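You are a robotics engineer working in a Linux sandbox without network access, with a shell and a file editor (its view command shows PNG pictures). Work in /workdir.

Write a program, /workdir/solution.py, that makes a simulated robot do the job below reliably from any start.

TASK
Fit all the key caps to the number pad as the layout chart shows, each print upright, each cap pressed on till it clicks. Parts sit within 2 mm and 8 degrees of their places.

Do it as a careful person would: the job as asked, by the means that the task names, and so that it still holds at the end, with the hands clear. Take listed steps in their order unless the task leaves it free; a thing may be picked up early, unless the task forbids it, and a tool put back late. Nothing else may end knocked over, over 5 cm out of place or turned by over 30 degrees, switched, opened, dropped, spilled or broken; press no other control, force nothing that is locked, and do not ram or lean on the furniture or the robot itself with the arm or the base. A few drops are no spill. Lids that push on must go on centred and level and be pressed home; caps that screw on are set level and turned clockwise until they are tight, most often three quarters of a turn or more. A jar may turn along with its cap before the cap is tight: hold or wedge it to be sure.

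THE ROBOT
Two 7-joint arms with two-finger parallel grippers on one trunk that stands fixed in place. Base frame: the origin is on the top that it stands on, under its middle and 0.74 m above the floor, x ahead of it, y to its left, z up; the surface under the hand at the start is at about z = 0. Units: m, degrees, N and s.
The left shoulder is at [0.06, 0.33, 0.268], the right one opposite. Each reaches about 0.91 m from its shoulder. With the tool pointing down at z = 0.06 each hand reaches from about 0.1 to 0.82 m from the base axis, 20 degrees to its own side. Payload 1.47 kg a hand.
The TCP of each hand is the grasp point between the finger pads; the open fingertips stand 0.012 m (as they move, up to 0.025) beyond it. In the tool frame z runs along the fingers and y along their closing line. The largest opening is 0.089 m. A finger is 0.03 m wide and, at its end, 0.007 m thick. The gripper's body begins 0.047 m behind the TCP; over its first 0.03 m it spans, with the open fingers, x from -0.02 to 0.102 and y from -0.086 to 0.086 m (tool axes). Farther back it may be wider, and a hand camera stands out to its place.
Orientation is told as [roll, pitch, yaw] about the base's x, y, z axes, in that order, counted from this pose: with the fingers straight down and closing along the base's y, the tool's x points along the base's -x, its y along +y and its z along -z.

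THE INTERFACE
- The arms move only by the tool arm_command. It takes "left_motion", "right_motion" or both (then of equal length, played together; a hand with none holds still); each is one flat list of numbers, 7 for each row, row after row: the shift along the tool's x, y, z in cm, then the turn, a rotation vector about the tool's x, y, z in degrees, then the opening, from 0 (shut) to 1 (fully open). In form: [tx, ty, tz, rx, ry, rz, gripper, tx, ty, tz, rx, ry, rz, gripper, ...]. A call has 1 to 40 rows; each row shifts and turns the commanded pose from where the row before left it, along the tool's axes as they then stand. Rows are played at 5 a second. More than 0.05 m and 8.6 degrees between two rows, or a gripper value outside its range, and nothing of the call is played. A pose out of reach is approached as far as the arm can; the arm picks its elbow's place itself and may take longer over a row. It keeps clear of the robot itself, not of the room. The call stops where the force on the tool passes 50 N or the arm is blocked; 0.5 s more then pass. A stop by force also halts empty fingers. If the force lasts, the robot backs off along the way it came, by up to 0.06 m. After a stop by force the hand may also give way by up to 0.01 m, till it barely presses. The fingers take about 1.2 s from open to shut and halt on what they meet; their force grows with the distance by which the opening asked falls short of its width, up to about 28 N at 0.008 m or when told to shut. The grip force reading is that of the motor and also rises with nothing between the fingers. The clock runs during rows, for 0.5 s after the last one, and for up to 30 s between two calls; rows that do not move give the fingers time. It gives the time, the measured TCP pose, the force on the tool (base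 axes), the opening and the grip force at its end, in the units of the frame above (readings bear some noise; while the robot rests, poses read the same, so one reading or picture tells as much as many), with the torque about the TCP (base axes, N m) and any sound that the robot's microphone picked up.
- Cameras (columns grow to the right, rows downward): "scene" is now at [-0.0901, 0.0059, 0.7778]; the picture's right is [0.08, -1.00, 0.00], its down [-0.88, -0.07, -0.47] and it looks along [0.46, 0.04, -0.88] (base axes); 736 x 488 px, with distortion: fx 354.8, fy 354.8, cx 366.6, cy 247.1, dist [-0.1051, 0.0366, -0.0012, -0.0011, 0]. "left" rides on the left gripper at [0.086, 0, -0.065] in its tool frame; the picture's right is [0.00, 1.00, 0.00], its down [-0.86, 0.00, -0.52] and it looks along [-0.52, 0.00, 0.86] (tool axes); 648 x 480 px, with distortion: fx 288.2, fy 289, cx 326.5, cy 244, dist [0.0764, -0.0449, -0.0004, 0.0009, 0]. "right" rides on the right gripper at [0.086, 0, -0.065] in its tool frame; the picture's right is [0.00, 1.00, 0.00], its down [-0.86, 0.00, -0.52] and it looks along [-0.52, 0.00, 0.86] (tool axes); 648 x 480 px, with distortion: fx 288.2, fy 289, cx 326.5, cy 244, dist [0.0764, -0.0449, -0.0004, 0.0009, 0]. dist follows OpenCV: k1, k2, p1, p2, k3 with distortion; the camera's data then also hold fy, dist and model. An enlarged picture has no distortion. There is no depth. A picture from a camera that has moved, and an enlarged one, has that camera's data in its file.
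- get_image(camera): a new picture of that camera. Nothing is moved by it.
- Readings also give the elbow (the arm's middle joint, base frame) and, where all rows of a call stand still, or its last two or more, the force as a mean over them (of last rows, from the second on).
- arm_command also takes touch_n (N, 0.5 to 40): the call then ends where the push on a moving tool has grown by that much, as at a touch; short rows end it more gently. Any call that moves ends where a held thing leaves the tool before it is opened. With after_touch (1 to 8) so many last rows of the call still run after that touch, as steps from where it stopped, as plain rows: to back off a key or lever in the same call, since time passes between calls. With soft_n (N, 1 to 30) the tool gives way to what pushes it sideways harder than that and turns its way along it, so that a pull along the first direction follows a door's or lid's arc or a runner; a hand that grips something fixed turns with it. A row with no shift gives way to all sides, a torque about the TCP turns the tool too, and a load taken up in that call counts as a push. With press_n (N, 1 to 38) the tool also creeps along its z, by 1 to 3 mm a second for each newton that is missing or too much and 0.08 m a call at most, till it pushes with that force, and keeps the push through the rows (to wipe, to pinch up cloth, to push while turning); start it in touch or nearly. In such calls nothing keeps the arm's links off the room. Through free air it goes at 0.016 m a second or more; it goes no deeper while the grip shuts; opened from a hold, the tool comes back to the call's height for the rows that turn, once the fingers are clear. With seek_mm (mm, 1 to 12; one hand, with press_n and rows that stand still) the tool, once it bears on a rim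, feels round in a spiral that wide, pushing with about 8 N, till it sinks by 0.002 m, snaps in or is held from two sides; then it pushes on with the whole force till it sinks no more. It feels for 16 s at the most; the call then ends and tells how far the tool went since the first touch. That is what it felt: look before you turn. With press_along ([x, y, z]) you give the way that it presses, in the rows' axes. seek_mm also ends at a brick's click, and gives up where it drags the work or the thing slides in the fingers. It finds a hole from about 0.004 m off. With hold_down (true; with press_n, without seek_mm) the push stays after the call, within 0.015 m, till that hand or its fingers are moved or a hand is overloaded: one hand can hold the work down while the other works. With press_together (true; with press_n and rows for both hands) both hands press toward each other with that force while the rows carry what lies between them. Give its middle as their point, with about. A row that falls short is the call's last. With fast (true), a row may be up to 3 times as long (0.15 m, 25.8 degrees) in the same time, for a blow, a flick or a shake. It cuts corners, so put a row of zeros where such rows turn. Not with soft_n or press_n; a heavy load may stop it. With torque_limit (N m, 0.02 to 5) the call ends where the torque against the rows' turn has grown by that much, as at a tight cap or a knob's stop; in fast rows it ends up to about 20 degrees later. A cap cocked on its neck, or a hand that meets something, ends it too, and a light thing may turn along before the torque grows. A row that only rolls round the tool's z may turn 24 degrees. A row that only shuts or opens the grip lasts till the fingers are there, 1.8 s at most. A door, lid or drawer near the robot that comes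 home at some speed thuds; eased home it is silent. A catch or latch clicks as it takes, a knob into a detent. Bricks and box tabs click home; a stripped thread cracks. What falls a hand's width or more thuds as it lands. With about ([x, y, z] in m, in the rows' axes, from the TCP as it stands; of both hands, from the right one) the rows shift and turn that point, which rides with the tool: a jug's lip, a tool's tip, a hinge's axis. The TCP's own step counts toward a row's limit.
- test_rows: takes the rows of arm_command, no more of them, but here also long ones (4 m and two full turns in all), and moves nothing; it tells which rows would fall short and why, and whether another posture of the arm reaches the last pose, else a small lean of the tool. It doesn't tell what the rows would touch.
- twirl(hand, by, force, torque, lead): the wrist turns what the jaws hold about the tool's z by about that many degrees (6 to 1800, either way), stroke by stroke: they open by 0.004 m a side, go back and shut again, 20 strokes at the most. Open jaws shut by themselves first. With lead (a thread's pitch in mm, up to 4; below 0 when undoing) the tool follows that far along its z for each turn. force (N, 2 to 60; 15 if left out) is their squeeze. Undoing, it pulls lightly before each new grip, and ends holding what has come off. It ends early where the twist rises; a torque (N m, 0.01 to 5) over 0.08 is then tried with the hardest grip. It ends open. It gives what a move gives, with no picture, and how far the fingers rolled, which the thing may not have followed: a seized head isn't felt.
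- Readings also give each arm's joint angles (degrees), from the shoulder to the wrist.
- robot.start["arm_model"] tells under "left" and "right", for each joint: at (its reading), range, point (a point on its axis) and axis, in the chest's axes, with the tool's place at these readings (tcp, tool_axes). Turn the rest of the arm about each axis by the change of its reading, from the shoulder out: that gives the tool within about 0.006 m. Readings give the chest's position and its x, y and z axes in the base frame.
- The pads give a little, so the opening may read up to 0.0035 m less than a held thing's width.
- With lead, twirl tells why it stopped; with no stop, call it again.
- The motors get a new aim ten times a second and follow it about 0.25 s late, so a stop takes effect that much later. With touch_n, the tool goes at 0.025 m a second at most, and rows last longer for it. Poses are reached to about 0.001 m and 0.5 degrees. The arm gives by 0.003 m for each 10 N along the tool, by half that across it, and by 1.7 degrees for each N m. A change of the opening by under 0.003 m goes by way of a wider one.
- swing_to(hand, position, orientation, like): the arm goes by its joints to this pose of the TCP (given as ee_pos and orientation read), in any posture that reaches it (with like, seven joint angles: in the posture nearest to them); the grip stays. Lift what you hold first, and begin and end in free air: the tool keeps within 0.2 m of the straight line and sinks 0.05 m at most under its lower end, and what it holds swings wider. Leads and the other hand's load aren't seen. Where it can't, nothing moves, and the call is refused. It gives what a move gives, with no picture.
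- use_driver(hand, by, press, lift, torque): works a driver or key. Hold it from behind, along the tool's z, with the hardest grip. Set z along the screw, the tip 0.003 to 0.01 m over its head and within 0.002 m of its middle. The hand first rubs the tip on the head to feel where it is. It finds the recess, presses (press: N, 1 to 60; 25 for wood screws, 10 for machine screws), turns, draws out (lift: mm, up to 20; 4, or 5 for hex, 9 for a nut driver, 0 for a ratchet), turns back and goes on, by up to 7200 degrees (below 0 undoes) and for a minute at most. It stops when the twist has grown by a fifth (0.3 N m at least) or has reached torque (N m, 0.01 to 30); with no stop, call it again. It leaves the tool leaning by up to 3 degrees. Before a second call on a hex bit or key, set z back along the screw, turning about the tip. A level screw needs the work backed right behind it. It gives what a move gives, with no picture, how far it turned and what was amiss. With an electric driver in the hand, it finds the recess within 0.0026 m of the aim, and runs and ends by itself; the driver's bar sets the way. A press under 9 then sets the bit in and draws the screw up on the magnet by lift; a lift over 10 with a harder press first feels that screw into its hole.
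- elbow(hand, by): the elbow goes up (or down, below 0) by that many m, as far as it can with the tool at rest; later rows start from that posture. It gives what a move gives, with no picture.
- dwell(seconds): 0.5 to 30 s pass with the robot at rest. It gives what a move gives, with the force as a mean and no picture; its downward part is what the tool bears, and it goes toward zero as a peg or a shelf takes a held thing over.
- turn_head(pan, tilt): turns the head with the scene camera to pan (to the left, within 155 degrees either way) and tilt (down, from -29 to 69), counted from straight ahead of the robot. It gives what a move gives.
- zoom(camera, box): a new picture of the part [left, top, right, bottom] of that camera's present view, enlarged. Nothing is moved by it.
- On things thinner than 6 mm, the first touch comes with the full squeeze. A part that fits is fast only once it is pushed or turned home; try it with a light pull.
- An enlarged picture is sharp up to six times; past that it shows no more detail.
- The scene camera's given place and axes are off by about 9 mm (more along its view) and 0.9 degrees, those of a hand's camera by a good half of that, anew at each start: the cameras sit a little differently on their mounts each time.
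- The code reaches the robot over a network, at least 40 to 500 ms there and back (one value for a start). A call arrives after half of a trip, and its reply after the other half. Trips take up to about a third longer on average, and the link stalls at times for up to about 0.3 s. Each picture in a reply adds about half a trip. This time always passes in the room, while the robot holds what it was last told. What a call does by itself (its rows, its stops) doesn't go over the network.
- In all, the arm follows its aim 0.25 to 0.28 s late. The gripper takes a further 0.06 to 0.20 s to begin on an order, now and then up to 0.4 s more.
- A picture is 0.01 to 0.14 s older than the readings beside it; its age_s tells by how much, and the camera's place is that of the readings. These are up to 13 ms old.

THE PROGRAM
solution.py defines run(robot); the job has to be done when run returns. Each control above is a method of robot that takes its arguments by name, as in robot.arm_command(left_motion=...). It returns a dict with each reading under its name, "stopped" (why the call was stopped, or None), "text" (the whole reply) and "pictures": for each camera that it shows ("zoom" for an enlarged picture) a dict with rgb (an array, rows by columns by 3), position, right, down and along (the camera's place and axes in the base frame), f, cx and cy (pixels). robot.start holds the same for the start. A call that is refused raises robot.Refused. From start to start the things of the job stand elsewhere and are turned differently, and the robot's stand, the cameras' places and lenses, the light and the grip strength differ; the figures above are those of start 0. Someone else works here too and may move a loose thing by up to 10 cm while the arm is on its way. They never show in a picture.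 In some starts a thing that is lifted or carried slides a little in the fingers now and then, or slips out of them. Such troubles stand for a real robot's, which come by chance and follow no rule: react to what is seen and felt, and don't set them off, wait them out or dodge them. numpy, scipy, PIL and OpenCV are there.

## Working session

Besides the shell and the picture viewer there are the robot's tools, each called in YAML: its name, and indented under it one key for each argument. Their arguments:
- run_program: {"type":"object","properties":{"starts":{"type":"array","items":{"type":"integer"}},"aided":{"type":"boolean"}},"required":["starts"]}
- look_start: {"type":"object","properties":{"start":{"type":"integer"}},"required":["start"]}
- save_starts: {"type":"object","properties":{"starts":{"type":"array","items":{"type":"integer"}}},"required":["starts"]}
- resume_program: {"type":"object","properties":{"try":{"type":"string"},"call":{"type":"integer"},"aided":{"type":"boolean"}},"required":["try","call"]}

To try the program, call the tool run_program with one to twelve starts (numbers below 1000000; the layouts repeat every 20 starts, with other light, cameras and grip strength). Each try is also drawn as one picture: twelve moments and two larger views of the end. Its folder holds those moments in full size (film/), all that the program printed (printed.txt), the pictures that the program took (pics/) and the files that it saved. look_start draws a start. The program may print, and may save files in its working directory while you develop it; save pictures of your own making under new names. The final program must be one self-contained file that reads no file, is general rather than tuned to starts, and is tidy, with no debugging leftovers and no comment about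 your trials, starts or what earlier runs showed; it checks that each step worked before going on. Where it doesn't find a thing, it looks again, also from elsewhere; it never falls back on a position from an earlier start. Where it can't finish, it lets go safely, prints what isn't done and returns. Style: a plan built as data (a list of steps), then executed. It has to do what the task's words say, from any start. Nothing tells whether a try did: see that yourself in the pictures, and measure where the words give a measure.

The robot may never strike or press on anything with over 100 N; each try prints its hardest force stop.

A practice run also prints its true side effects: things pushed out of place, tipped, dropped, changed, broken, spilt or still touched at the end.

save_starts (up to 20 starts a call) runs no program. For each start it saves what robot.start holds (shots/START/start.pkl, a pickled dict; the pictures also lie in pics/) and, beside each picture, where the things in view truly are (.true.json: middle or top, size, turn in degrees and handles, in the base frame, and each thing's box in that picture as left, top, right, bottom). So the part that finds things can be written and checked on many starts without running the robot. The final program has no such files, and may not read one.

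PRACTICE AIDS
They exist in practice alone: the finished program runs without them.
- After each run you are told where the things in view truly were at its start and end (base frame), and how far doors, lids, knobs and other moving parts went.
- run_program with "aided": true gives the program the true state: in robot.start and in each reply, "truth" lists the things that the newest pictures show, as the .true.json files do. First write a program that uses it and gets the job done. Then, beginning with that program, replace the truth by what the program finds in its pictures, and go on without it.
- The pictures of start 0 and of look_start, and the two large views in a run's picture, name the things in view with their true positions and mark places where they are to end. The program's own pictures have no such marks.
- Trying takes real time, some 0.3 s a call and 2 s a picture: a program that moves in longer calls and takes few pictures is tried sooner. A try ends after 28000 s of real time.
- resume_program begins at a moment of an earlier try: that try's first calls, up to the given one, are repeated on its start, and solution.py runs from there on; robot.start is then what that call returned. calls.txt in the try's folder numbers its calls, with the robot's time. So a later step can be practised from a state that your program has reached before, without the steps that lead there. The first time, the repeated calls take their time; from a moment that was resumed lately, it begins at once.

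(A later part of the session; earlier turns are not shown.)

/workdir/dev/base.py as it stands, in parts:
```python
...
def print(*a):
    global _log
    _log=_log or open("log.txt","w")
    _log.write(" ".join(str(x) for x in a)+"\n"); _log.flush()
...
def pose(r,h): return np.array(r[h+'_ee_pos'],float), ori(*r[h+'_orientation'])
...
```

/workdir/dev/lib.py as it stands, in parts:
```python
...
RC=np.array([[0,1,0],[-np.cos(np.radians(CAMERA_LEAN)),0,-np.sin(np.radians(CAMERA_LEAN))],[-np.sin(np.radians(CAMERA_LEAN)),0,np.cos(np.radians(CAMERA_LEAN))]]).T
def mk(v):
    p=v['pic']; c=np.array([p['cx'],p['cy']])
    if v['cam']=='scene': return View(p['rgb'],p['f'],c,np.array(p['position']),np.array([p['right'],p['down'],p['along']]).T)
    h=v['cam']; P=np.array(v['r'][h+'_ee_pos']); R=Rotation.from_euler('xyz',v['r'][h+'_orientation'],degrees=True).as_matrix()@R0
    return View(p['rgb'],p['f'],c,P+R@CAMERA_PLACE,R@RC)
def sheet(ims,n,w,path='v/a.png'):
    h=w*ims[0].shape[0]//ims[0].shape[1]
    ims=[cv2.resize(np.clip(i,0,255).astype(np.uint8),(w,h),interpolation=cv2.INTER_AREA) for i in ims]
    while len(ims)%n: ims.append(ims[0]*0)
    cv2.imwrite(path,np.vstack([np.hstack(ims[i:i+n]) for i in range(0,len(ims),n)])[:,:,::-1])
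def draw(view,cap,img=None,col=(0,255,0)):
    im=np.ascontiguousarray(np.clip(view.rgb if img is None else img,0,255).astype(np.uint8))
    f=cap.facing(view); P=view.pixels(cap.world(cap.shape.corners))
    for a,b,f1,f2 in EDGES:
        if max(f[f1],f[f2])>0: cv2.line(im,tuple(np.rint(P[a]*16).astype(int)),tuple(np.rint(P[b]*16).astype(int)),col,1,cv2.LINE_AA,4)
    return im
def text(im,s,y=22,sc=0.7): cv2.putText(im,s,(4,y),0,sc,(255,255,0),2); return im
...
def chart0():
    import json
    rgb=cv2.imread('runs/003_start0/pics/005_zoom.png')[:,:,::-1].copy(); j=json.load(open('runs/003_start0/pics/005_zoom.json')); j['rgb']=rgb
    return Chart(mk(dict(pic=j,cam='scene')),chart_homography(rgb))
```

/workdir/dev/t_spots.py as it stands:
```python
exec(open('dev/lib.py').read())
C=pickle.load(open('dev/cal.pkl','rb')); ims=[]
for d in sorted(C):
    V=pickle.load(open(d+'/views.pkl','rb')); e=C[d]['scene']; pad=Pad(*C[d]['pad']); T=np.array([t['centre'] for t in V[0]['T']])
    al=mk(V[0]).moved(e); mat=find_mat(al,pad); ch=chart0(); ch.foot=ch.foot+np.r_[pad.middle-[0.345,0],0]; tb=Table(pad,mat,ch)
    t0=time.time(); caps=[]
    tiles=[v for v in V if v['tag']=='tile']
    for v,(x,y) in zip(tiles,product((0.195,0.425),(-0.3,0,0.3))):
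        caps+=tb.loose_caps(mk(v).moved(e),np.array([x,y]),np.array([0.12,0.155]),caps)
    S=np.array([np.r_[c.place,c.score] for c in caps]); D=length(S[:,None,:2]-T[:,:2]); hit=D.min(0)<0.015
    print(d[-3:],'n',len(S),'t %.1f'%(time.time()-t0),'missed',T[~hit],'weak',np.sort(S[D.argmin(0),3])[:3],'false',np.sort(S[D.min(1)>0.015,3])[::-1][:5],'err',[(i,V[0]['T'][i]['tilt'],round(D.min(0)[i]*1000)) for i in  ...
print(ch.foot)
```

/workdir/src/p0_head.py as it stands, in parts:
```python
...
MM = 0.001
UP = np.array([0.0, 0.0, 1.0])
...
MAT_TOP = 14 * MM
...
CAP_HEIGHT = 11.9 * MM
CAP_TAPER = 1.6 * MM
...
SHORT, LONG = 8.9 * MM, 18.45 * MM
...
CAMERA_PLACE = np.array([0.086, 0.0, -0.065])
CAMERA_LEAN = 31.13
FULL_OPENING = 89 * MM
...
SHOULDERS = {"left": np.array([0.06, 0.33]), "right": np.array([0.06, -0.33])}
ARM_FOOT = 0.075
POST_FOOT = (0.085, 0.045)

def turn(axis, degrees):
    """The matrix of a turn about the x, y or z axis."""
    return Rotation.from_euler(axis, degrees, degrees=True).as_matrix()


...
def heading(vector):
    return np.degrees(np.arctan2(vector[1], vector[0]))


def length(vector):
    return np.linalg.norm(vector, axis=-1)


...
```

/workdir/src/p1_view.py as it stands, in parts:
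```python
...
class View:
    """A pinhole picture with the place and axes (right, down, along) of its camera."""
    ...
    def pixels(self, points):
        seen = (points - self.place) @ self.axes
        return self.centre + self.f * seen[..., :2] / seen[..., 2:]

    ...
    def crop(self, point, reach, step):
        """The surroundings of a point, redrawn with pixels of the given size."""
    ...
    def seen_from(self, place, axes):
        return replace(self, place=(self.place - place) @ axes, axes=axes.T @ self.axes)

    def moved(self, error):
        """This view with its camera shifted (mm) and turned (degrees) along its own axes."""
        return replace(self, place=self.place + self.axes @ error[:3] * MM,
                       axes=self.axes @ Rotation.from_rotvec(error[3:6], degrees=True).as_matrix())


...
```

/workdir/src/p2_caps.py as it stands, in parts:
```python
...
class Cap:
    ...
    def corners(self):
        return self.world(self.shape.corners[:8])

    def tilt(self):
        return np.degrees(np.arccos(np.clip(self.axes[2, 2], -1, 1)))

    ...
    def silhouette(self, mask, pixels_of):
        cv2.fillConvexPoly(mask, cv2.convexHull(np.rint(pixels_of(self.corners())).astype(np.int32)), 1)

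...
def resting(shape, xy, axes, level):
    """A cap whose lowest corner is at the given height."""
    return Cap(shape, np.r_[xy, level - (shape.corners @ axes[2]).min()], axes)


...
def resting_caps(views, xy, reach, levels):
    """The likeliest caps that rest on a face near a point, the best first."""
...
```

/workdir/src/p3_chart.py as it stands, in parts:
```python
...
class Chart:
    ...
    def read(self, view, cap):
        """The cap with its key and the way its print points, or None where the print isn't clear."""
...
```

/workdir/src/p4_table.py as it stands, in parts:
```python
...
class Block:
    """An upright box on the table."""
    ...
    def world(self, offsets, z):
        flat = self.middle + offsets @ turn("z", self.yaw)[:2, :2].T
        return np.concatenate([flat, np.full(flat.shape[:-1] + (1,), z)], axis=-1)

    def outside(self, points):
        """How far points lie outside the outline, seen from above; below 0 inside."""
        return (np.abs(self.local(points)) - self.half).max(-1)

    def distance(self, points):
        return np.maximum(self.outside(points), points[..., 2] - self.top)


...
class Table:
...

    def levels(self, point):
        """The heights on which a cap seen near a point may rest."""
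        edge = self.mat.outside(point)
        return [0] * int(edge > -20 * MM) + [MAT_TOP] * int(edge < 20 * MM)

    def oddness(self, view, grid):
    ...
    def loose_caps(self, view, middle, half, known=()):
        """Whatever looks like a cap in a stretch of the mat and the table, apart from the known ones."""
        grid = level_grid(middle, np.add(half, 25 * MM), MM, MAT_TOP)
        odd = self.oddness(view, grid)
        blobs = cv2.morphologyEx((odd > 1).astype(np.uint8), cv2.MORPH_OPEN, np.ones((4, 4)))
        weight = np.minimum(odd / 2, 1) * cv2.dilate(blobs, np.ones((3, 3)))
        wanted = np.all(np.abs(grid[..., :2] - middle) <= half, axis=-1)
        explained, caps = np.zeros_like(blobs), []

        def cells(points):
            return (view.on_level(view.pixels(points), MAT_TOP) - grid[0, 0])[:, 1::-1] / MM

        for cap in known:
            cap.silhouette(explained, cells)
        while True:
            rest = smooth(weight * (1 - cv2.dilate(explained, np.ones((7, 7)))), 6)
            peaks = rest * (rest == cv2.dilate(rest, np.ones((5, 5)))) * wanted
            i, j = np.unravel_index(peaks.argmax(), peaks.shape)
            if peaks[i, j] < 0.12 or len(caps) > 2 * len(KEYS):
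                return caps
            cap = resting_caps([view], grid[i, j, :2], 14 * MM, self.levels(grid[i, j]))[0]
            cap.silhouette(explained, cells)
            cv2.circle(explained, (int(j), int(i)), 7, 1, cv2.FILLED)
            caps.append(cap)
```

```bash
cd /workdir && python - <<'E'
s=open('src/p4_table.py').read()
s=s.replace('''    def levels(self, point):
        """The heights on which a cap seen near a point may rest."""
        edge = self.mat.outside(point)
        return [0] * int(edge > -20 * MM) + [MAT_TOP] * int(edge < 20 * MM)
''','''    def resting_cap(self, views, point, reach):
        """The likeliest cap that rests on the mat or the table near a point."""
        def likelihood(cap):
            if cap.corners()[:, 2].min() > MAT_TOP / 2:
                return cap.score - 0.2 * (self.mat.outside(cap.place) > 4 * MM)
            return cap.score - 0.2 * (self.mat.outside(cap.corners()).min() < -5 * MM)

        edge = self.mat.outside(point)
        levels = [0] * int(edge > -reach - 10 * MM) + [MAT_TOP] * int(edge < reach + 10 * MM)
        return max(resting_caps(views, point[:2], reach, levels), key=likelihood)
''').replace("resting_caps([view], grid[i, j, :2], 14 * MM, self.levels(grid[i, j]))[0]","self.resting_cap([view], grid[i, j], 14 * MM)")
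open('src/p4_table.py','w').write(s)
s=open('dev/t_spots.py').read()
s=s.replace("print(d[-3:],'n'","""for k in np.flatnonzero((D.min(1)>0.015)&(S[:,3]<0.6)):
        w=max((mk(v).moved(e) for v in tiles),key=lambda w:-length(w.pixels(caps[k].place)-[368,244])).crop(caps[k].place,0.04,0.0006); ims.append(text(draw(w,caps[k]),'%s %.2f'%(d[-3:],caps[k].score),14,0.5))
    print(d[-3:],'n'""").replace("(i,V[0]","(int(i),V[0]")+"sheet(ims[:72],12,110)\n"
open('dev/t_spots.py','w').write(s)
E
python dev/t_spots.py
```

```text
100 n 30 t 6.7 missed [] weak [0.68 0.7  0.71] false [0.77 0.52 0.5  0.46 0.44] err [(0, 0, 7), (1, 0, 7), (3, 0, 5), (5, 0, 5), (6, 0, 4), (7, 0, 3), (8, 0, 4), (9, 0, 6), (10, 0, 5), (11, 0, 6), (12, 0, 5)]
104 n 28 t 5.8 missed [] weak [0.6  0.62 0.69] false [0.75 0.48 0.47 0.44 0.39] err []
107 n 26 t 5.3 missed [] weak [0.41 0.66 0.68] false [0.68 0.52 0.52 0.52 0.51] err [(15, 27, 8)]
110 n 28 t 7.3 missed [] weak [0.52 0.53 0.55] false [0.51 0.47 0.44 0.39 0.28] err [(8, 97, 4), (10, 0, 11)]
112 n 24 t 5.8 missed [] weak [0.6  0.76 0.77] false [0.7  0.61 0.52 0.46 0.33] err [(14, 27, 4)]
113 n 26 t 6.0 missed [] weak [0.67 0.75 0.76] false [0.8  0.54 0.5  0.49 0.41] err []
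114 n 27 t 6.4 missed [] weak [0.76 0.78 0.78] false [0.83 0.53 0.53 0.49 0.35] err []
116 n 28 t 6.0 missed [] weak [0.66 0.69 0.7 ] false [0.64 0.49 0.48 0.47 0.34] err []
118 n 29 t 5.8 missed [] weak [0.65 0.66 0.69] false [0.85 0.51 0.47 0.43 0.39] err []
119 n 24 t 5.3 missed [] weak [0.7  0.72 0.74] false [0.82 0.53 0.5  0.5  0.38] err []
[[ 0.51  0.15  0.  ]
 [ 0.53 -0.29  0.  ]]
```

View /workdir/v/a.png

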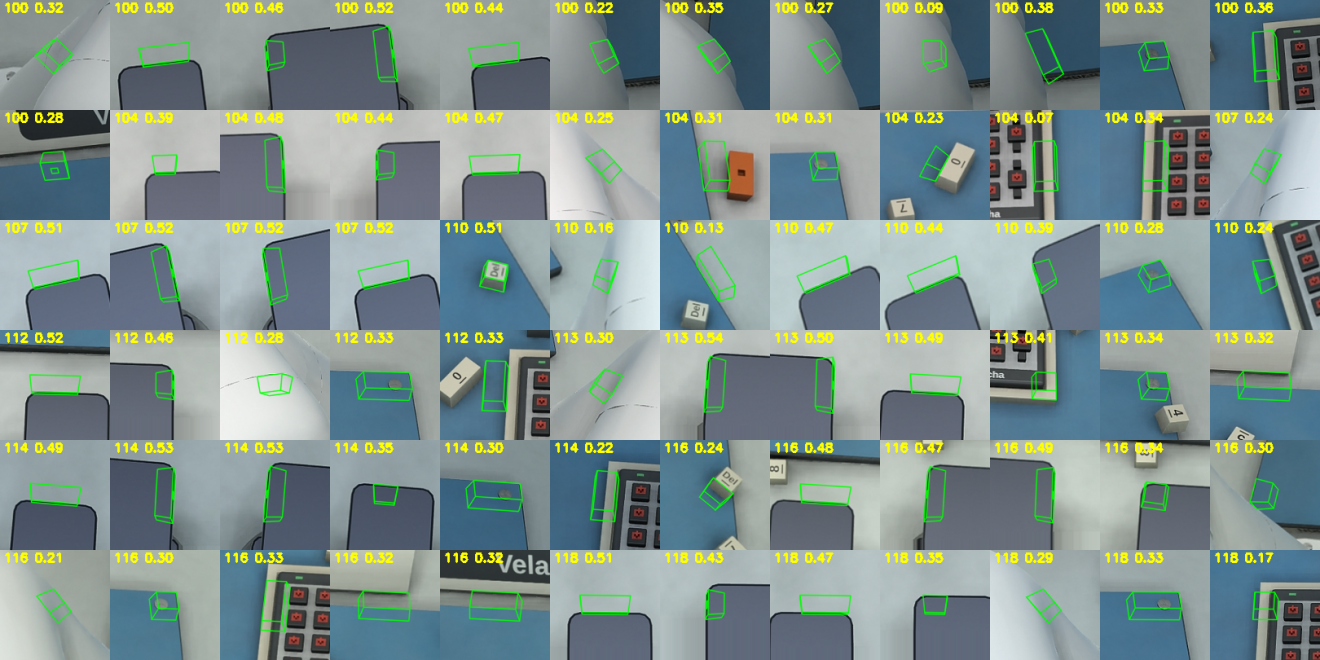

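```bash
cd /workdir && python - <<'E'
s=open('src/p4_table.py').read()
s=s.replace('''            cap.silhouette(explained, cells)
            cv2.circle(explained, (int(j), int(i)), 7, 1, cv2.FILLED)
            caps.append(cap)
''','''            covered = np.zeros_like(blobs)
            cap.silhouette(covered, cells)
            caps.append(replace(cap, score=cap.score + 0.5 * (np.sum(weight * covered * (1 - explained)) / covered.sum() - 0.6)))
            explained |= cv2.circle(covered, (int(j), int(i)), 7, 1, cv2.FILLED)
''').replace("POST_FOOT","TRUNK_SHADE")
open('src/p4_table.py','w').write(s)
s=open('src/p0_head.py').read().replace("POST_FOOT = (0.085, 0.045)","TRUNK_SHADE = (0.1, 0.045)")
open('src/p0_head.py','w').write(s)
E
python dev/t_spots.py
cat > src/p5_grasp.py <<'E'


# ---------------------------------------------------------------- choosing a grip

DOWNWARD = np.diag([-1.0, 1.0, -1.0])
GRIP_DEPTH = 3.6 * MM       # shallow, so that the fingertips stay above the neighbours on the pad
PAD_REACH = 13 * MM         # half the width of a finger that can be trusted to bear


def tool_axes(yaw, pitch=0.0):
    """The fingers pointing down; a pitch above 0 swings the camera's side up."""
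    return turn("z", yaw) @ DOWNWARD @ turn("y", pitch)


def tool_yaw(axes):
    return heading(axes[:, 1]) - 90


def fingertip(width):
    """How far the fingertips stand beyond the TCP at an opening."""
    return np.sqrt((55 * MM) ** 2 - (width / 2 - 9 * MM) ** 2) - 29.7 * MM


def box_points(xs, ys, zs):
    return np.array(list(product(xs, ys, zs)))


def finger_points(shut, wide):
    """Points on both fingers, from the middle of their tips, as they shut from a wider opening."""
    xs = np.linspace(-15, 15, 13) * MM
    tips = box_points(xs, np.linspace(shut / 2, wide / 2 + 7 * MM, 5), [0])
    flanks = np.vstack([box_points(xs, [shut / 2, wide / 2 + 7 * MM + z / 8], [-z]) for z in np.arange(4, 30, 5) * MM])
    one = np.vstack([tips, flanks])
    return np.vstack([one, one * [1, -1, 1]])


def hand_points(width):
    """Points round the gripper's body, its camera and the wrist, in the tool's frame."""
    span = np.linspace(-1, 1, 5)
    knuckles = max(0.05, 0.042 + width / 2)
    return np.vstack([box_points([-0.016, 0.016], span * (0.025 + width / 2), [-0.02]),
                      box_points([-0.02, 0.02], span * knuckles, [-0.047]),
                      box_points([0.045, 0.07, 0.102], [-0.025, 0, 0.025], [-0.047, -0.085]),
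                      box_points(span * 0.04, span * 0.055, [-0.085]),
                      box_points([-0.06, 0.06], [-0.06, 0.06], [-0.17, -0.28])])


def clearance(points, obstacles):
    return min([points[:, 2].min()] + [obstacle.distance(points).min() for obstacle in obstacles])


@dataclass
class Grasp:
    place: np.ndarray
    axes: np.ndarray
    width: float
    opening: float
    pitch_down: float       # the tool's pitch for putting the cap down on the mat; None if it can go on the pad
    cost: float


def landing(held, fingers):
    """The best pitch for letting go of a cap held thus in the tool's frame, and what it costs."""
    options = []
    for pitch in range(-20, 61, 5):
        up = tool_axes(0, pitch)[2]
        downness = held.shape.normals @ held.axes.T @ -up
        face = downness.argmax()
        askew = np.degrees(np.arccos(min(1.0, downness[face])))
        on_end = held.shape is OBLONG and face in (1, 3)
        turns_left = {UNDERSIDE: 0, TOP: 2}.get(face, 3 if on_end else 1)
        drop = max(0.0, (held.corners() @ up).min() - (fingers @ up).min() + MM)
        options.append((10 * turns_left + (askew / 14) ** 2 + 0.4 * drop / MM + abs(pitch) / 100, pitch))
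    return min(options)


def grasps(cap, near, far):
    """The ways to take a cap, cheapest first; the fingers must miss what is near, the hand what is far too."""
    found = []
    u, v = (w.ravel() for w in np.meshgrid(*[np.linspace(-0.95, 0.95, 20)] * 2))
    for axis, sign in product(range(3), (1, -1)):
        closing = sign * cap.axes[:, axis]
        if abs(closing[2]) > 0.5:
            continue
        if abs(closing[2]) < 0.1:
            closing = np.r_[closing[:2], 0] / length(closing[:2])
        down = closing * closing[2] - UP
        upright = np.c_[np.cross(closing, down / length(down)), closing, down / length(down)]
        sizes = np.r_[cap.shape.half - CAP_TAPER / 2, CAP_HEIGHT / 2]
        face = np.insert(np.c_[u, v] * np.delete(sizes, axis), axis, 0, axis=1)
        face_area = 4 * np.prod(np.delete(sizes, axis))
        width = np.ptp(cap.shape.corners[:, axis])
        for pitch in (0, -20, -10, 15, 30):
            axes = upright @ turn("y", pitch)
            local = cap.seen_from(cap.place, axes)
            side, highest = local.world(face), local.corners()[:, 2].min()
            for shift, depth in product(np.arange(-21, 22, 3) * MM, (GRIP_DEPTH, 6 * MM, 9 * MM)):
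                tip = np.array([shift, 0, highest + depth])
                bearing = face_area * np.mean((np.abs(side[:, 0] - shift) < PAD_REACH) & (side[:, 2] < tip[2]))
                if bearing < 22 * MM ** 2:
                    continue
                for slack in (3.5 * MM, 1.2 * MM):
                    fingers = finger_points(width - 2 * MM, width + 2 * slack)
                    room = clearance(cap.place + (tip + fingers) @ axes.T, near)
                    if room > 2 * MM:
                        break
                place = cap.place + axes @ (tip - UP * fingertip(width))
                if room < 0.8 * MM or clearance(place + hand_points(width + 2 * slack) @ axes.T, near + far) < 8 * MM:
                    continue
                cost = (2 * max(0.0, 2.5 - room / MM) + (slack < 2 * MM) + abs(pitch) / 20 + abs(shift) / MM / 8
                        + max(0.0, 70 - bearing / MM ** 2) / 10)
                ready = (cap.key is not None and cap.tilt() < 5 and pitch == 0 and depth == GRIP_DEPTH
                         and abs(shift) < 7 * MM and width < 3 * SHORT)
                extra, pitch_down = (-10, None) if ready else landing(replace(local, place=-tip), fingers)
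                found.append(Grasp(place, axes, width, width + 2 * slack, pitch_down, cost + extra))
    return sorted(found, key=lambda grasp: grasp.cost)
E
cat > src/p6_arm.py <<'E'


# ---------------------------------------------------------------- the robot

class Setback(Exception):
    """A step's check failed; the work goes on from a new look at the table."""


class Stuck(Exception):
    """The work can't go on."""


class Camera:
    """One of the robot's cameras, with what is known of its mounting error."""

    def __init__(self, robot, name, pose):
        self.robot, self.name, self.pose = robot, name, pose
        self.lens = robot.start["pictures"][name]
        self.size = np.array(self.lens["rgb"].shape[1::-1])
        self.error = np.zeros(6)

    def zoom(self, box):
        """An enlarged picture, with the camera where it is meant to be mounted."""
        picture = self.robot.zoom(camera=self.name, box=[float(edge) for edge in box])["pictures"]["zoom"]
        ZOOMS.append(self.name)  #DEV
        centre = np.array([picture["cx"], picture["cy"]])
        return View(picture["rgb"], picture["f"], centre, *self.pose(picture))

    def look(self, points=None):
        """A picture that just holds the given points, or the whole view."""
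        low, high = np.zeros(2), self.size
        if points is not None:
            whole = View(None, self.lens["f"], np.array([self.lens["cx"], self.lens["cy"]]), *self.pose(None))
            at = whole.moved(self.error).pixels(np.reshape(points, (-1, 3)))
            half = self.size * np.clip((np.ptp(at, axis=0) / self.size).max(), 1 / 6, 1) / 2
            middle = np.clip((at.min(0) + at.max(0)) / 2, half, self.size - half)
            low, high = middle - half, middle + half
        return self.zoom(np.r_[low, high]).moved(self.error)


class Head(Camera):
    def __init__(self, robot):
        super().__init__(robot, "scene", self.mount)
        self.mounted = None

    def mount(self, picture):
        if picture is not None:
            self.mounted = np.array(picture["position"]), np.array([picture[way] for way in ("right", "down", "along")]).T
        return self.mounted


class Arm:
    """Moves one hand to poses in the base frame, making up for its sag."""
    TWIST = (22, 338)       # the wrist's range, counted from the direction in which the arm reaches
    ROW_SHIFT, ROW_TURN = 0.045, 8.0

    def __init__(self, robot, hand):
        self.robot, self.hand = robot, hand
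        self.side = 1 if hand == "left" else -1
        self.camera = Camera(robot, hand, self.camera_pose)
        self.sounds = ""
        self.read(robot.start)
        self.aim, self.opening = (self.place, self.axes), FULL_OPENING

    def read(self, reply):
        self.place = np.array(reply[f"{self.hand}_ee_pos"], float)
        self.axes = turn("xyz", reply[f"{self.hand}_orientation"]) @ DOWNWARD
        self.width = reply[f"{self.hand}_gripper_width"]
        self.joints = reply[f"{self.hand}_joint angles"]
        self.sounds += " ".join(line for line in reply.get("text", "").splitlines() if "heard" in line)

    def camera_pose(self, _picture):
        mounted = turn("y", -CAMERA_LEAN) @ turn("z", 90)
        return self.place + self.axes @ CAMERA_PLACE, self.axes @ mounted

    def bearing(self, place):
        return heading(place[:2] - SHOULDERS[self.hand])

    def twist(self, place, axes):
        return self.side * (tool_yaw(axes) - self.bearing(place)) % 360

    def can_twist(self, place, axes):
        return self.TWIST[0] < self.twist(place, axes) < self.TWIST[1]

    def rows(self, path, shift):
        """The rows along a path of (place, axes, opening); the wrist turns the way that its range allows."""
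        rows, (place, axes), opening = [], self.aim, self.opening
        for goal, goal_axes, goal_opening in path:
            yaws = [self.bearing(p) + self.side * self.twist(p, a) for p, a in ((place, axes), (goal, goal_axes))]
            lean, goal_lean = (turn("z", -yaw) @ a for yaw, a in zip(yaws, (axes, goal_axes)))
            leaning = Rotation.from_matrix(lean.T @ goal_lean).as_rotvec()
            swing = yaws[1] - yaws[0]
            count = int(np.ceil(max(length(goal - place) / shift, 0.1,
                                    (abs(swing) + np.degrees(length(leaning))) / self.ROW_TURN)))
            step = (goal - place) / count
            for share in np.arange(1, count + 1) / count:
                turned = turn("z", yaws[0] + share * swing) @ lean @ Rotation.from_rotvec(share * leaning).as_matrix()
                rows.append([*(100 * step @ axes), *Rotation.from_matrix(axes.T @ turned).as_rotvec(degrees=True),
                             min(1.0, goal_opening / FULL_OPENING)])
                axes = turned
            place, opening = goal, goal_opening
        return np.array(rows).round(4)

    def reaches(self, path):
        """Whether the arm can follow a path, by the robot's own test."""
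        if not self.can_twist(*path[-1][:2]):
            return False
        rows = self.rows(path, self.ROW_SHIFT)
        while len(rows) > 40:
            rows = np.array([joined(*pair) for pair in zip(rows[:-1:2], rows[1::2])] + list(rows[len(rows) // 2 * 2:]))
        reply = self.robot.test_rows(**{f"{self.hand}_motion": rows.ravel().tolist()})
        if "every row is in reach" not in reply["text"]: note("  test", reply["text"][:150])  #DEV
        return "every row is in reach" in reply["text"]

    def follow(self, path, shift=ROW_SHIFT, touch=None):
        """Follow a path; with a force given, stop at a touch and tell whether there was one."""
        rows, options = self.rows(path, shift), {"touch_n": touch} if touch else {}
        for first in range(0, len(rows), 40):
            part = rows[first:first + 40]
            reply = self.robot.arm_command(**{f"{self.hand}_motion": part.ravel().tolist()}, **options)
            self.read(reply)
            self.opening = part[-1, 6] * FULL_OPENING
            trace(self, path, reply)  #DEV
            trouble = reply["stopped"] or ("out of reach" in reply["text"] and "out of reach")
            if trouble:
                self.aim = self.place, self.axes
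                if touch and "touch" in trouble:
                    return True
                raise Setback(f"the {self.hand} arm stopped: {trouble}")
        place, axes, _ = path[-1]
        askew = Rotation.from_matrix(axes.T @ self.axes).as_rotvec()
        self.aim = place + 0.6 * (self.place - place), axes @ Rotation.from_rotvec(0.6 * askew).as_matrix()
        if length(self.place - place) > 12 * MM or length(askew) > 0.1:
            self.aim = self.place, self.axes
            raise Setback(f"the {self.hand} hand is not where it was sent")
        return False

    def settle(self, place, axes, tolerance, touch=None):
        """Close in on a pose till it is met within a tolerance along each of the tool's axes."""
        for _ in range(6):
            if np.all(np.abs((self.place - place) @ axes) <= tolerance):
                break
            if self.follow([(place, axes, self.opening)], touch=touch):
                return True
        return False

    def grip(self, opening):
        """Move the fingers alone."""
        self.follow([(*self.aim, opening)] * 2)

    def park(self):
        """Go to the side, out of the head camera's way, with the elbow in line."""
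        place = np.array([0.30, 0.44 * self.side, 0.30])
        if self.place[2] < 0.22:
            raised = np.r_[self.place[:2], 0.24]
            self.follow([(raised, self.aim[1], self.opening)])
        reply = self.robot.swing_to(hand=self.hand, position=place.tolist(), orientation=[0, 0, 120 * self.side],
                                    like=[-24.6, -46, 0, 139.6, 0, 86.4, -84.6])
        self.read(reply)
        trace(self, [(place, tool_axes(120 * self.side), 0)], reply)  #DEV
        self.aim = self.place, self.axes


def joined(first, second):
    """One row that does what two rows do in turn."""
    turns = Rotation.from_rotvec([first[3:6], second[3:6]], degrees=True)
    return np.r_[first[:3] + turns[0].apply(second[:3]), (turns[0] * turns[1]).as_rotvec(degrees=True), second[6]]
E
python - <<'E'
exec(open('/workdir/dev/lib.py').read())
print(turn("y", -CAMERA_LEAN) @ turn("z", 90)-RC)
import os; os.chdir('/workdir')
ch=chart0(); pad=Pad(np.array([.345,0]),0); mat=Block(pad.middle,np.array([.163,.328]),0,MAT_TOP)
for name,shape,att,xy,lv in (('up',SQUARE,np.eye(3),(.3,.2),MAT_TOP),('edge',SQUARE,np.eye(3),(.169,.1),0),('side',SQUARE,turn('x',97.6),(.14,.1),0),('sideedge',SQUARE,turn('x',97.6),(.168,.1),0),('down',OBLONG,turn('x',180),(.14,.1),0),('side2',OBLONG,turn('x',97.6),(.14,.1),0),('chart',SQUARE,np.eye(3),(.498,.0),MAT_TOP)):
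    cap=resting(shape,xy,turn('z',40)@att,lv); cap.key=1; t=time.time()
    G=grasps(cap,[mat],[ch]); print(name,len(G),round(time.time()-t,2))
    for g in G[:2]: print('   cost %.1f yaw %.0f'%(g.cost,tool_yaw(g.axes)),'pitch %.0f'%np.degrees(np.arcsin(g.axes[2,0])),(cap.place-g.place)@g.axes*1000,round(g.opening*1000),g.pitch_down)
E
grep -h -o "stopped[^|]*" runs/008_start0/calls.txt | sort | uniq -c | sort -rn | head; grep -o "\['[^]]*\]" runs/008_start0/log.txt | cut -c1-70| sort | uniq -c | sort -rn | head -8
```

```text
100 n 26 t 7.8 missed [] weak [0.69 0.88 0.9 ] false [0.97 0.46 0.35 0.24 0.15] err [(0, 0, 7), (1, 0, 7), (3, 0, 5), (5, 0, 5), (6, 0, 4), (7, 0, 3), (8, 0, 4), (9, 0, 6), (10, 0, 5), (11, 0, 6), (12, 0, 5)]
104 n 24 t 5.6 missed [] weak [0.77 0.8  0.82] false [0.95 0.23 0.12 0.04 0.03] err []
107 n 22 t 6.3 missed [] weak [0.32 0.49 0.75] false [ 0.88 -0.05] err [(15, 27, 8)]
110 n 25 t 8.1 missed [] weak [0.62 0.63 0.7 ] false [ 0.71  0.1   0.06 -0.09 -0.17] err [(8, 97, 4), (10, 0, 11)]
112 n 21 t 5.1 missed [] weak [0.78 0.83 0.84] false [0.9  0.1  0.09 0.03] err [(14, 27, 4)]
113 n 23 t 5.2 missed [] weak [0.51 0.81 0.87] false [1.   0.16 0.11 0.04 0.  ] err []
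114 n 23 t 5.2 missed [] weak [0.8  0.92 0.92] false [ 1.03  0.06 -0.02] err []
116 n 24 t 5.5 missed [] weak [0.7  0.77 0.79] false [0.68 0.13 0.06 0.04 0.03] err []
118 n 25 t 5.8 missed [] weak [0.65 0.85 0.88] false [ 1.04  0.12  0.09  0.02 -0.02] err []
119 n 21 t 5.2 missed [] weak [0.8 0.8 0.8] false [ 1.02  0.08  0.06 -0.01 -0.1 ] err []
[[ 0.51  0.15  0.  ]
 [ 0.53 -0.29  0.  ]]
[[0. 0. 0.]
 [0. 0. 0.]
 [0. 0. 0.]]
up 428 0.44
   cost -8.8 yaw -50 pitch 0 [ 0.    0.   27.65] 25 None
   cost -8.8 yaw -230 pitch 0 [ 0.    0.   27.65] 25 None
edge 13 0.18
   cost 6.5 yaw 40 pitch 0 [-15.     0.    22.25] 20 0
   cost 6.5 yaw -140 pitch 0 [15.   -0.   22.25] 20 0
side 415 0.33
   cost 4.3 yaw -230 pitch -20 [-6.   -0.   27.71] 25 60
   cost 4.6 yaw -230 pitch -20 [-3.   -0.   27.71] 25 60
sideedge 31 0.16
   cost 14.2 yaw 40 pitch -10 [-12.     0.    26.53] 14 -10
   cost 14.8 yaw -140 pitch 0 [15.   -0.   25.12] 19 0
down 451 0.38
   cost 12.8 yaw -50 pitch -10 [-6.   -0.   25.89] 44 60
   cost 12.8 yaw -230 pitch -10 [-6.   -0.   25.89] 44 60
side2 453 0.36
   cost 4.6 yaw -230 pitch -20 [-3.    0.   26.89] 44 60
   cost 4.7 yaw -230 pitch -20 [-6.    0.   26.89] 44 60
chart 244 0.27
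   cost -8.8 yaw -50 pitch 0 [ 0.    0.   27.65] 25 None
   cost -8.8 yaw 40 pitch 0 [ 0.    0.   27.65] 25 None
    138 ['stops so far: 2, the hardest at 50 N']
     17 ['stops so far: 1, the hardest at 50 N']
      4 ['stops so far: 2, the hardest at 50 N', 'stopped in row 5 (right hand
      3 ['stops so far: 2, the hardest at 50 N', 'stopped in row 4 (right hand
      3 ['heard: snap', 'stops so far: 2, the hardest at 50 N']
      3 ['heard: snap', 'stops so far: 2, the hardest at 50 N', 'stopped in ro
      2 ['stops so far: 2, the hardest at 50 N', 'stopped in row 8 (right hand
      2 ['stops so far: 2, the hardest at 50 N', 'stopped in row 7 (right hand
```

```bash
cd /workdir && head -c 1500 runs/008_start0/calls.txt; grep -h -i "stop" runs/00[3-8]_start0/calls.txt runs/00[3-8]_start0/printed.txt | sed 's/.*stop/stop/' | cut -c1-200 | sed 's/[0-9.]\+/N/g' | sort | uniq -c | sort -rn | head; python - <<'E'
import pickle
for d in ('006','007','008'):
    V=pickle.load(open(f'/workdir/runs/{d}_start0/views.pkl','rb'))
    print({str(v['r']['stopped']) for v in V})
E
```

```text
1 1.8 s arm_command
2 3.7 s arm_command
3 8.0 s arm_command
4 8.4 s zoom
5 9.6 s arm_command
6 9.9 s zoom
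7 11.2 s arm_command
8 12.3 s arm_command
9 13.3 s arm_command
10 14.3 s arm_command
11 15.4 s arm_command
12 16.5 s arm_command
13 17.5 s arm_command
14 18.5 s arm_command
15 19.6 s arm_command
16 21.5 s arm_command
17 22.5 s arm_command
18 24.6 s arm_command
19 25.7 s arm_command
20 26.8 s arm_command
21 29.4 s arm_command
22 29.9 s zoom
23 31.7 s arm_command
24 32.7 s arm_command
25 33.1 s zoom
26 34.7 s arm_command
27 35.8 s arm_command
28 37.6 s arm_command
29 40.3 s arm_command
30 41.9 s arm_command
31 42.2 s zoom
32 43.9 s arm_command
33 45.5 s arm_command
34 46.0 s zoom
35 47.2 s arm_command
36 47.5 s zoom
37 48.7 s arm_command
38 49.7 s arm_command
39 50.8 s arm_command
40 52.7 s arm_command
41 53.8 s arm_command
42 56.1 s arm_command
43 57.9 s arm_command
44 58.9 s arm_command
45 60.0 s arm_command
46 61.1 s arm_command
47 62.2 s arm_command
48 63.3 s arm_command
49 64.4 s arm_command
50 65.5 s arm_command
51 66.6 s arm_command
52 68.9 s arm_command
53 69.3 s zoom
54 70.9 s arm_command
55 72.0 s arm_command
56 72.3 s zoom
57 73.9 s arm_command
58 75.0 s arm_command
59 76.8 s arm_command
60 78.4 s arm_command
61 80.0 s arm_command
62 80.3 s zoom
63 82.0 s arm_command
64 83.4 s arm_command
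65 83.8 s zoom
66 85.0 s arm_command
67 85.3 s zoom
68 86.9 s arm_command
69 87.9 s arm_command
70 89.0 s arm_command
71 90.0 s arm_command
72 91.2 s arm_command
73 92.2 s arm_c    140 stop None real N []
      6 stopped in row N (right hand): the force on the tool changed by as much as was asked; the commanded pose now lies on the row's line, as far along as the tool got real N []
      4 stopped in row N (right hand): the force on the tool changed by as much as was asked; the commanded pose now lies on the row's line, as far along as the tool got"]
      2 stopped in row N (right hand): the force on the tool changed by as much as was asked; the commanded pose now lies on the row's line, as far along as the tool got
      1 stopped', 'text', 'time', 'left_ee_pos', 'left_orientation', 'left_ft_force', 'left_wrist_torque', 'left_gripper_width', 'left_finger_force', 'left_joint angles', 'left_elbow', 'right_ee_pos', 'right_
      1 stopped', 'text', 'taken', 'truth', 'pictures'])
      1 stopped', 'text', 'right hand would fall short', 'truth', 'pictures'])
      1 stopped', 'text', 'every row is in reach', 'truth', 'pictures'])
{'None', "stopped in row 12 (right hand): the force on the tool changed by as much as was asked; the commanded pose now lies on the row's line, as far along as the tool got", "stopped in row 11 (right hand): the force on the tool changed by as much as was asked; the commanded pose now lies on the row's line, as far along as the tool got"}
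{'None', "stopped in row 6 (right hand): the force on the tool changed by as much as was asked; the commanded pose now lies on the row's line, as far along as the tool got", "stopped in row 7 (right hand): the force on the tool changed by as much as was asked; the commanded pose now lies on the row's line, as far along as the tool got", "stopped in row 9 (right hand): the force on the tool changed by as much as was asked; the commanded pose now lies on the row's line, as far along as the tool got"}
{"stopped in row 9 (right hand): the force on the tool changed by as much as was asked; the commanded pose now lies on the row's line, as far along as the tool got", 'None', "stopped in row 8 (right hand): the force on the tool changed by as much as was asked; the commanded pose now lies on the row's line, as far along as the tool got", "stopped in row 5 (right hand): the force on the tool changed by as much as was asked; the commanded pose now lies on the row's line, as far along as the tool got", "stopped in row 7 (right hand): the force on the tool changed by as much as was asked; the commanded pose now lies on the row's line, as far along as the tool got"}
```

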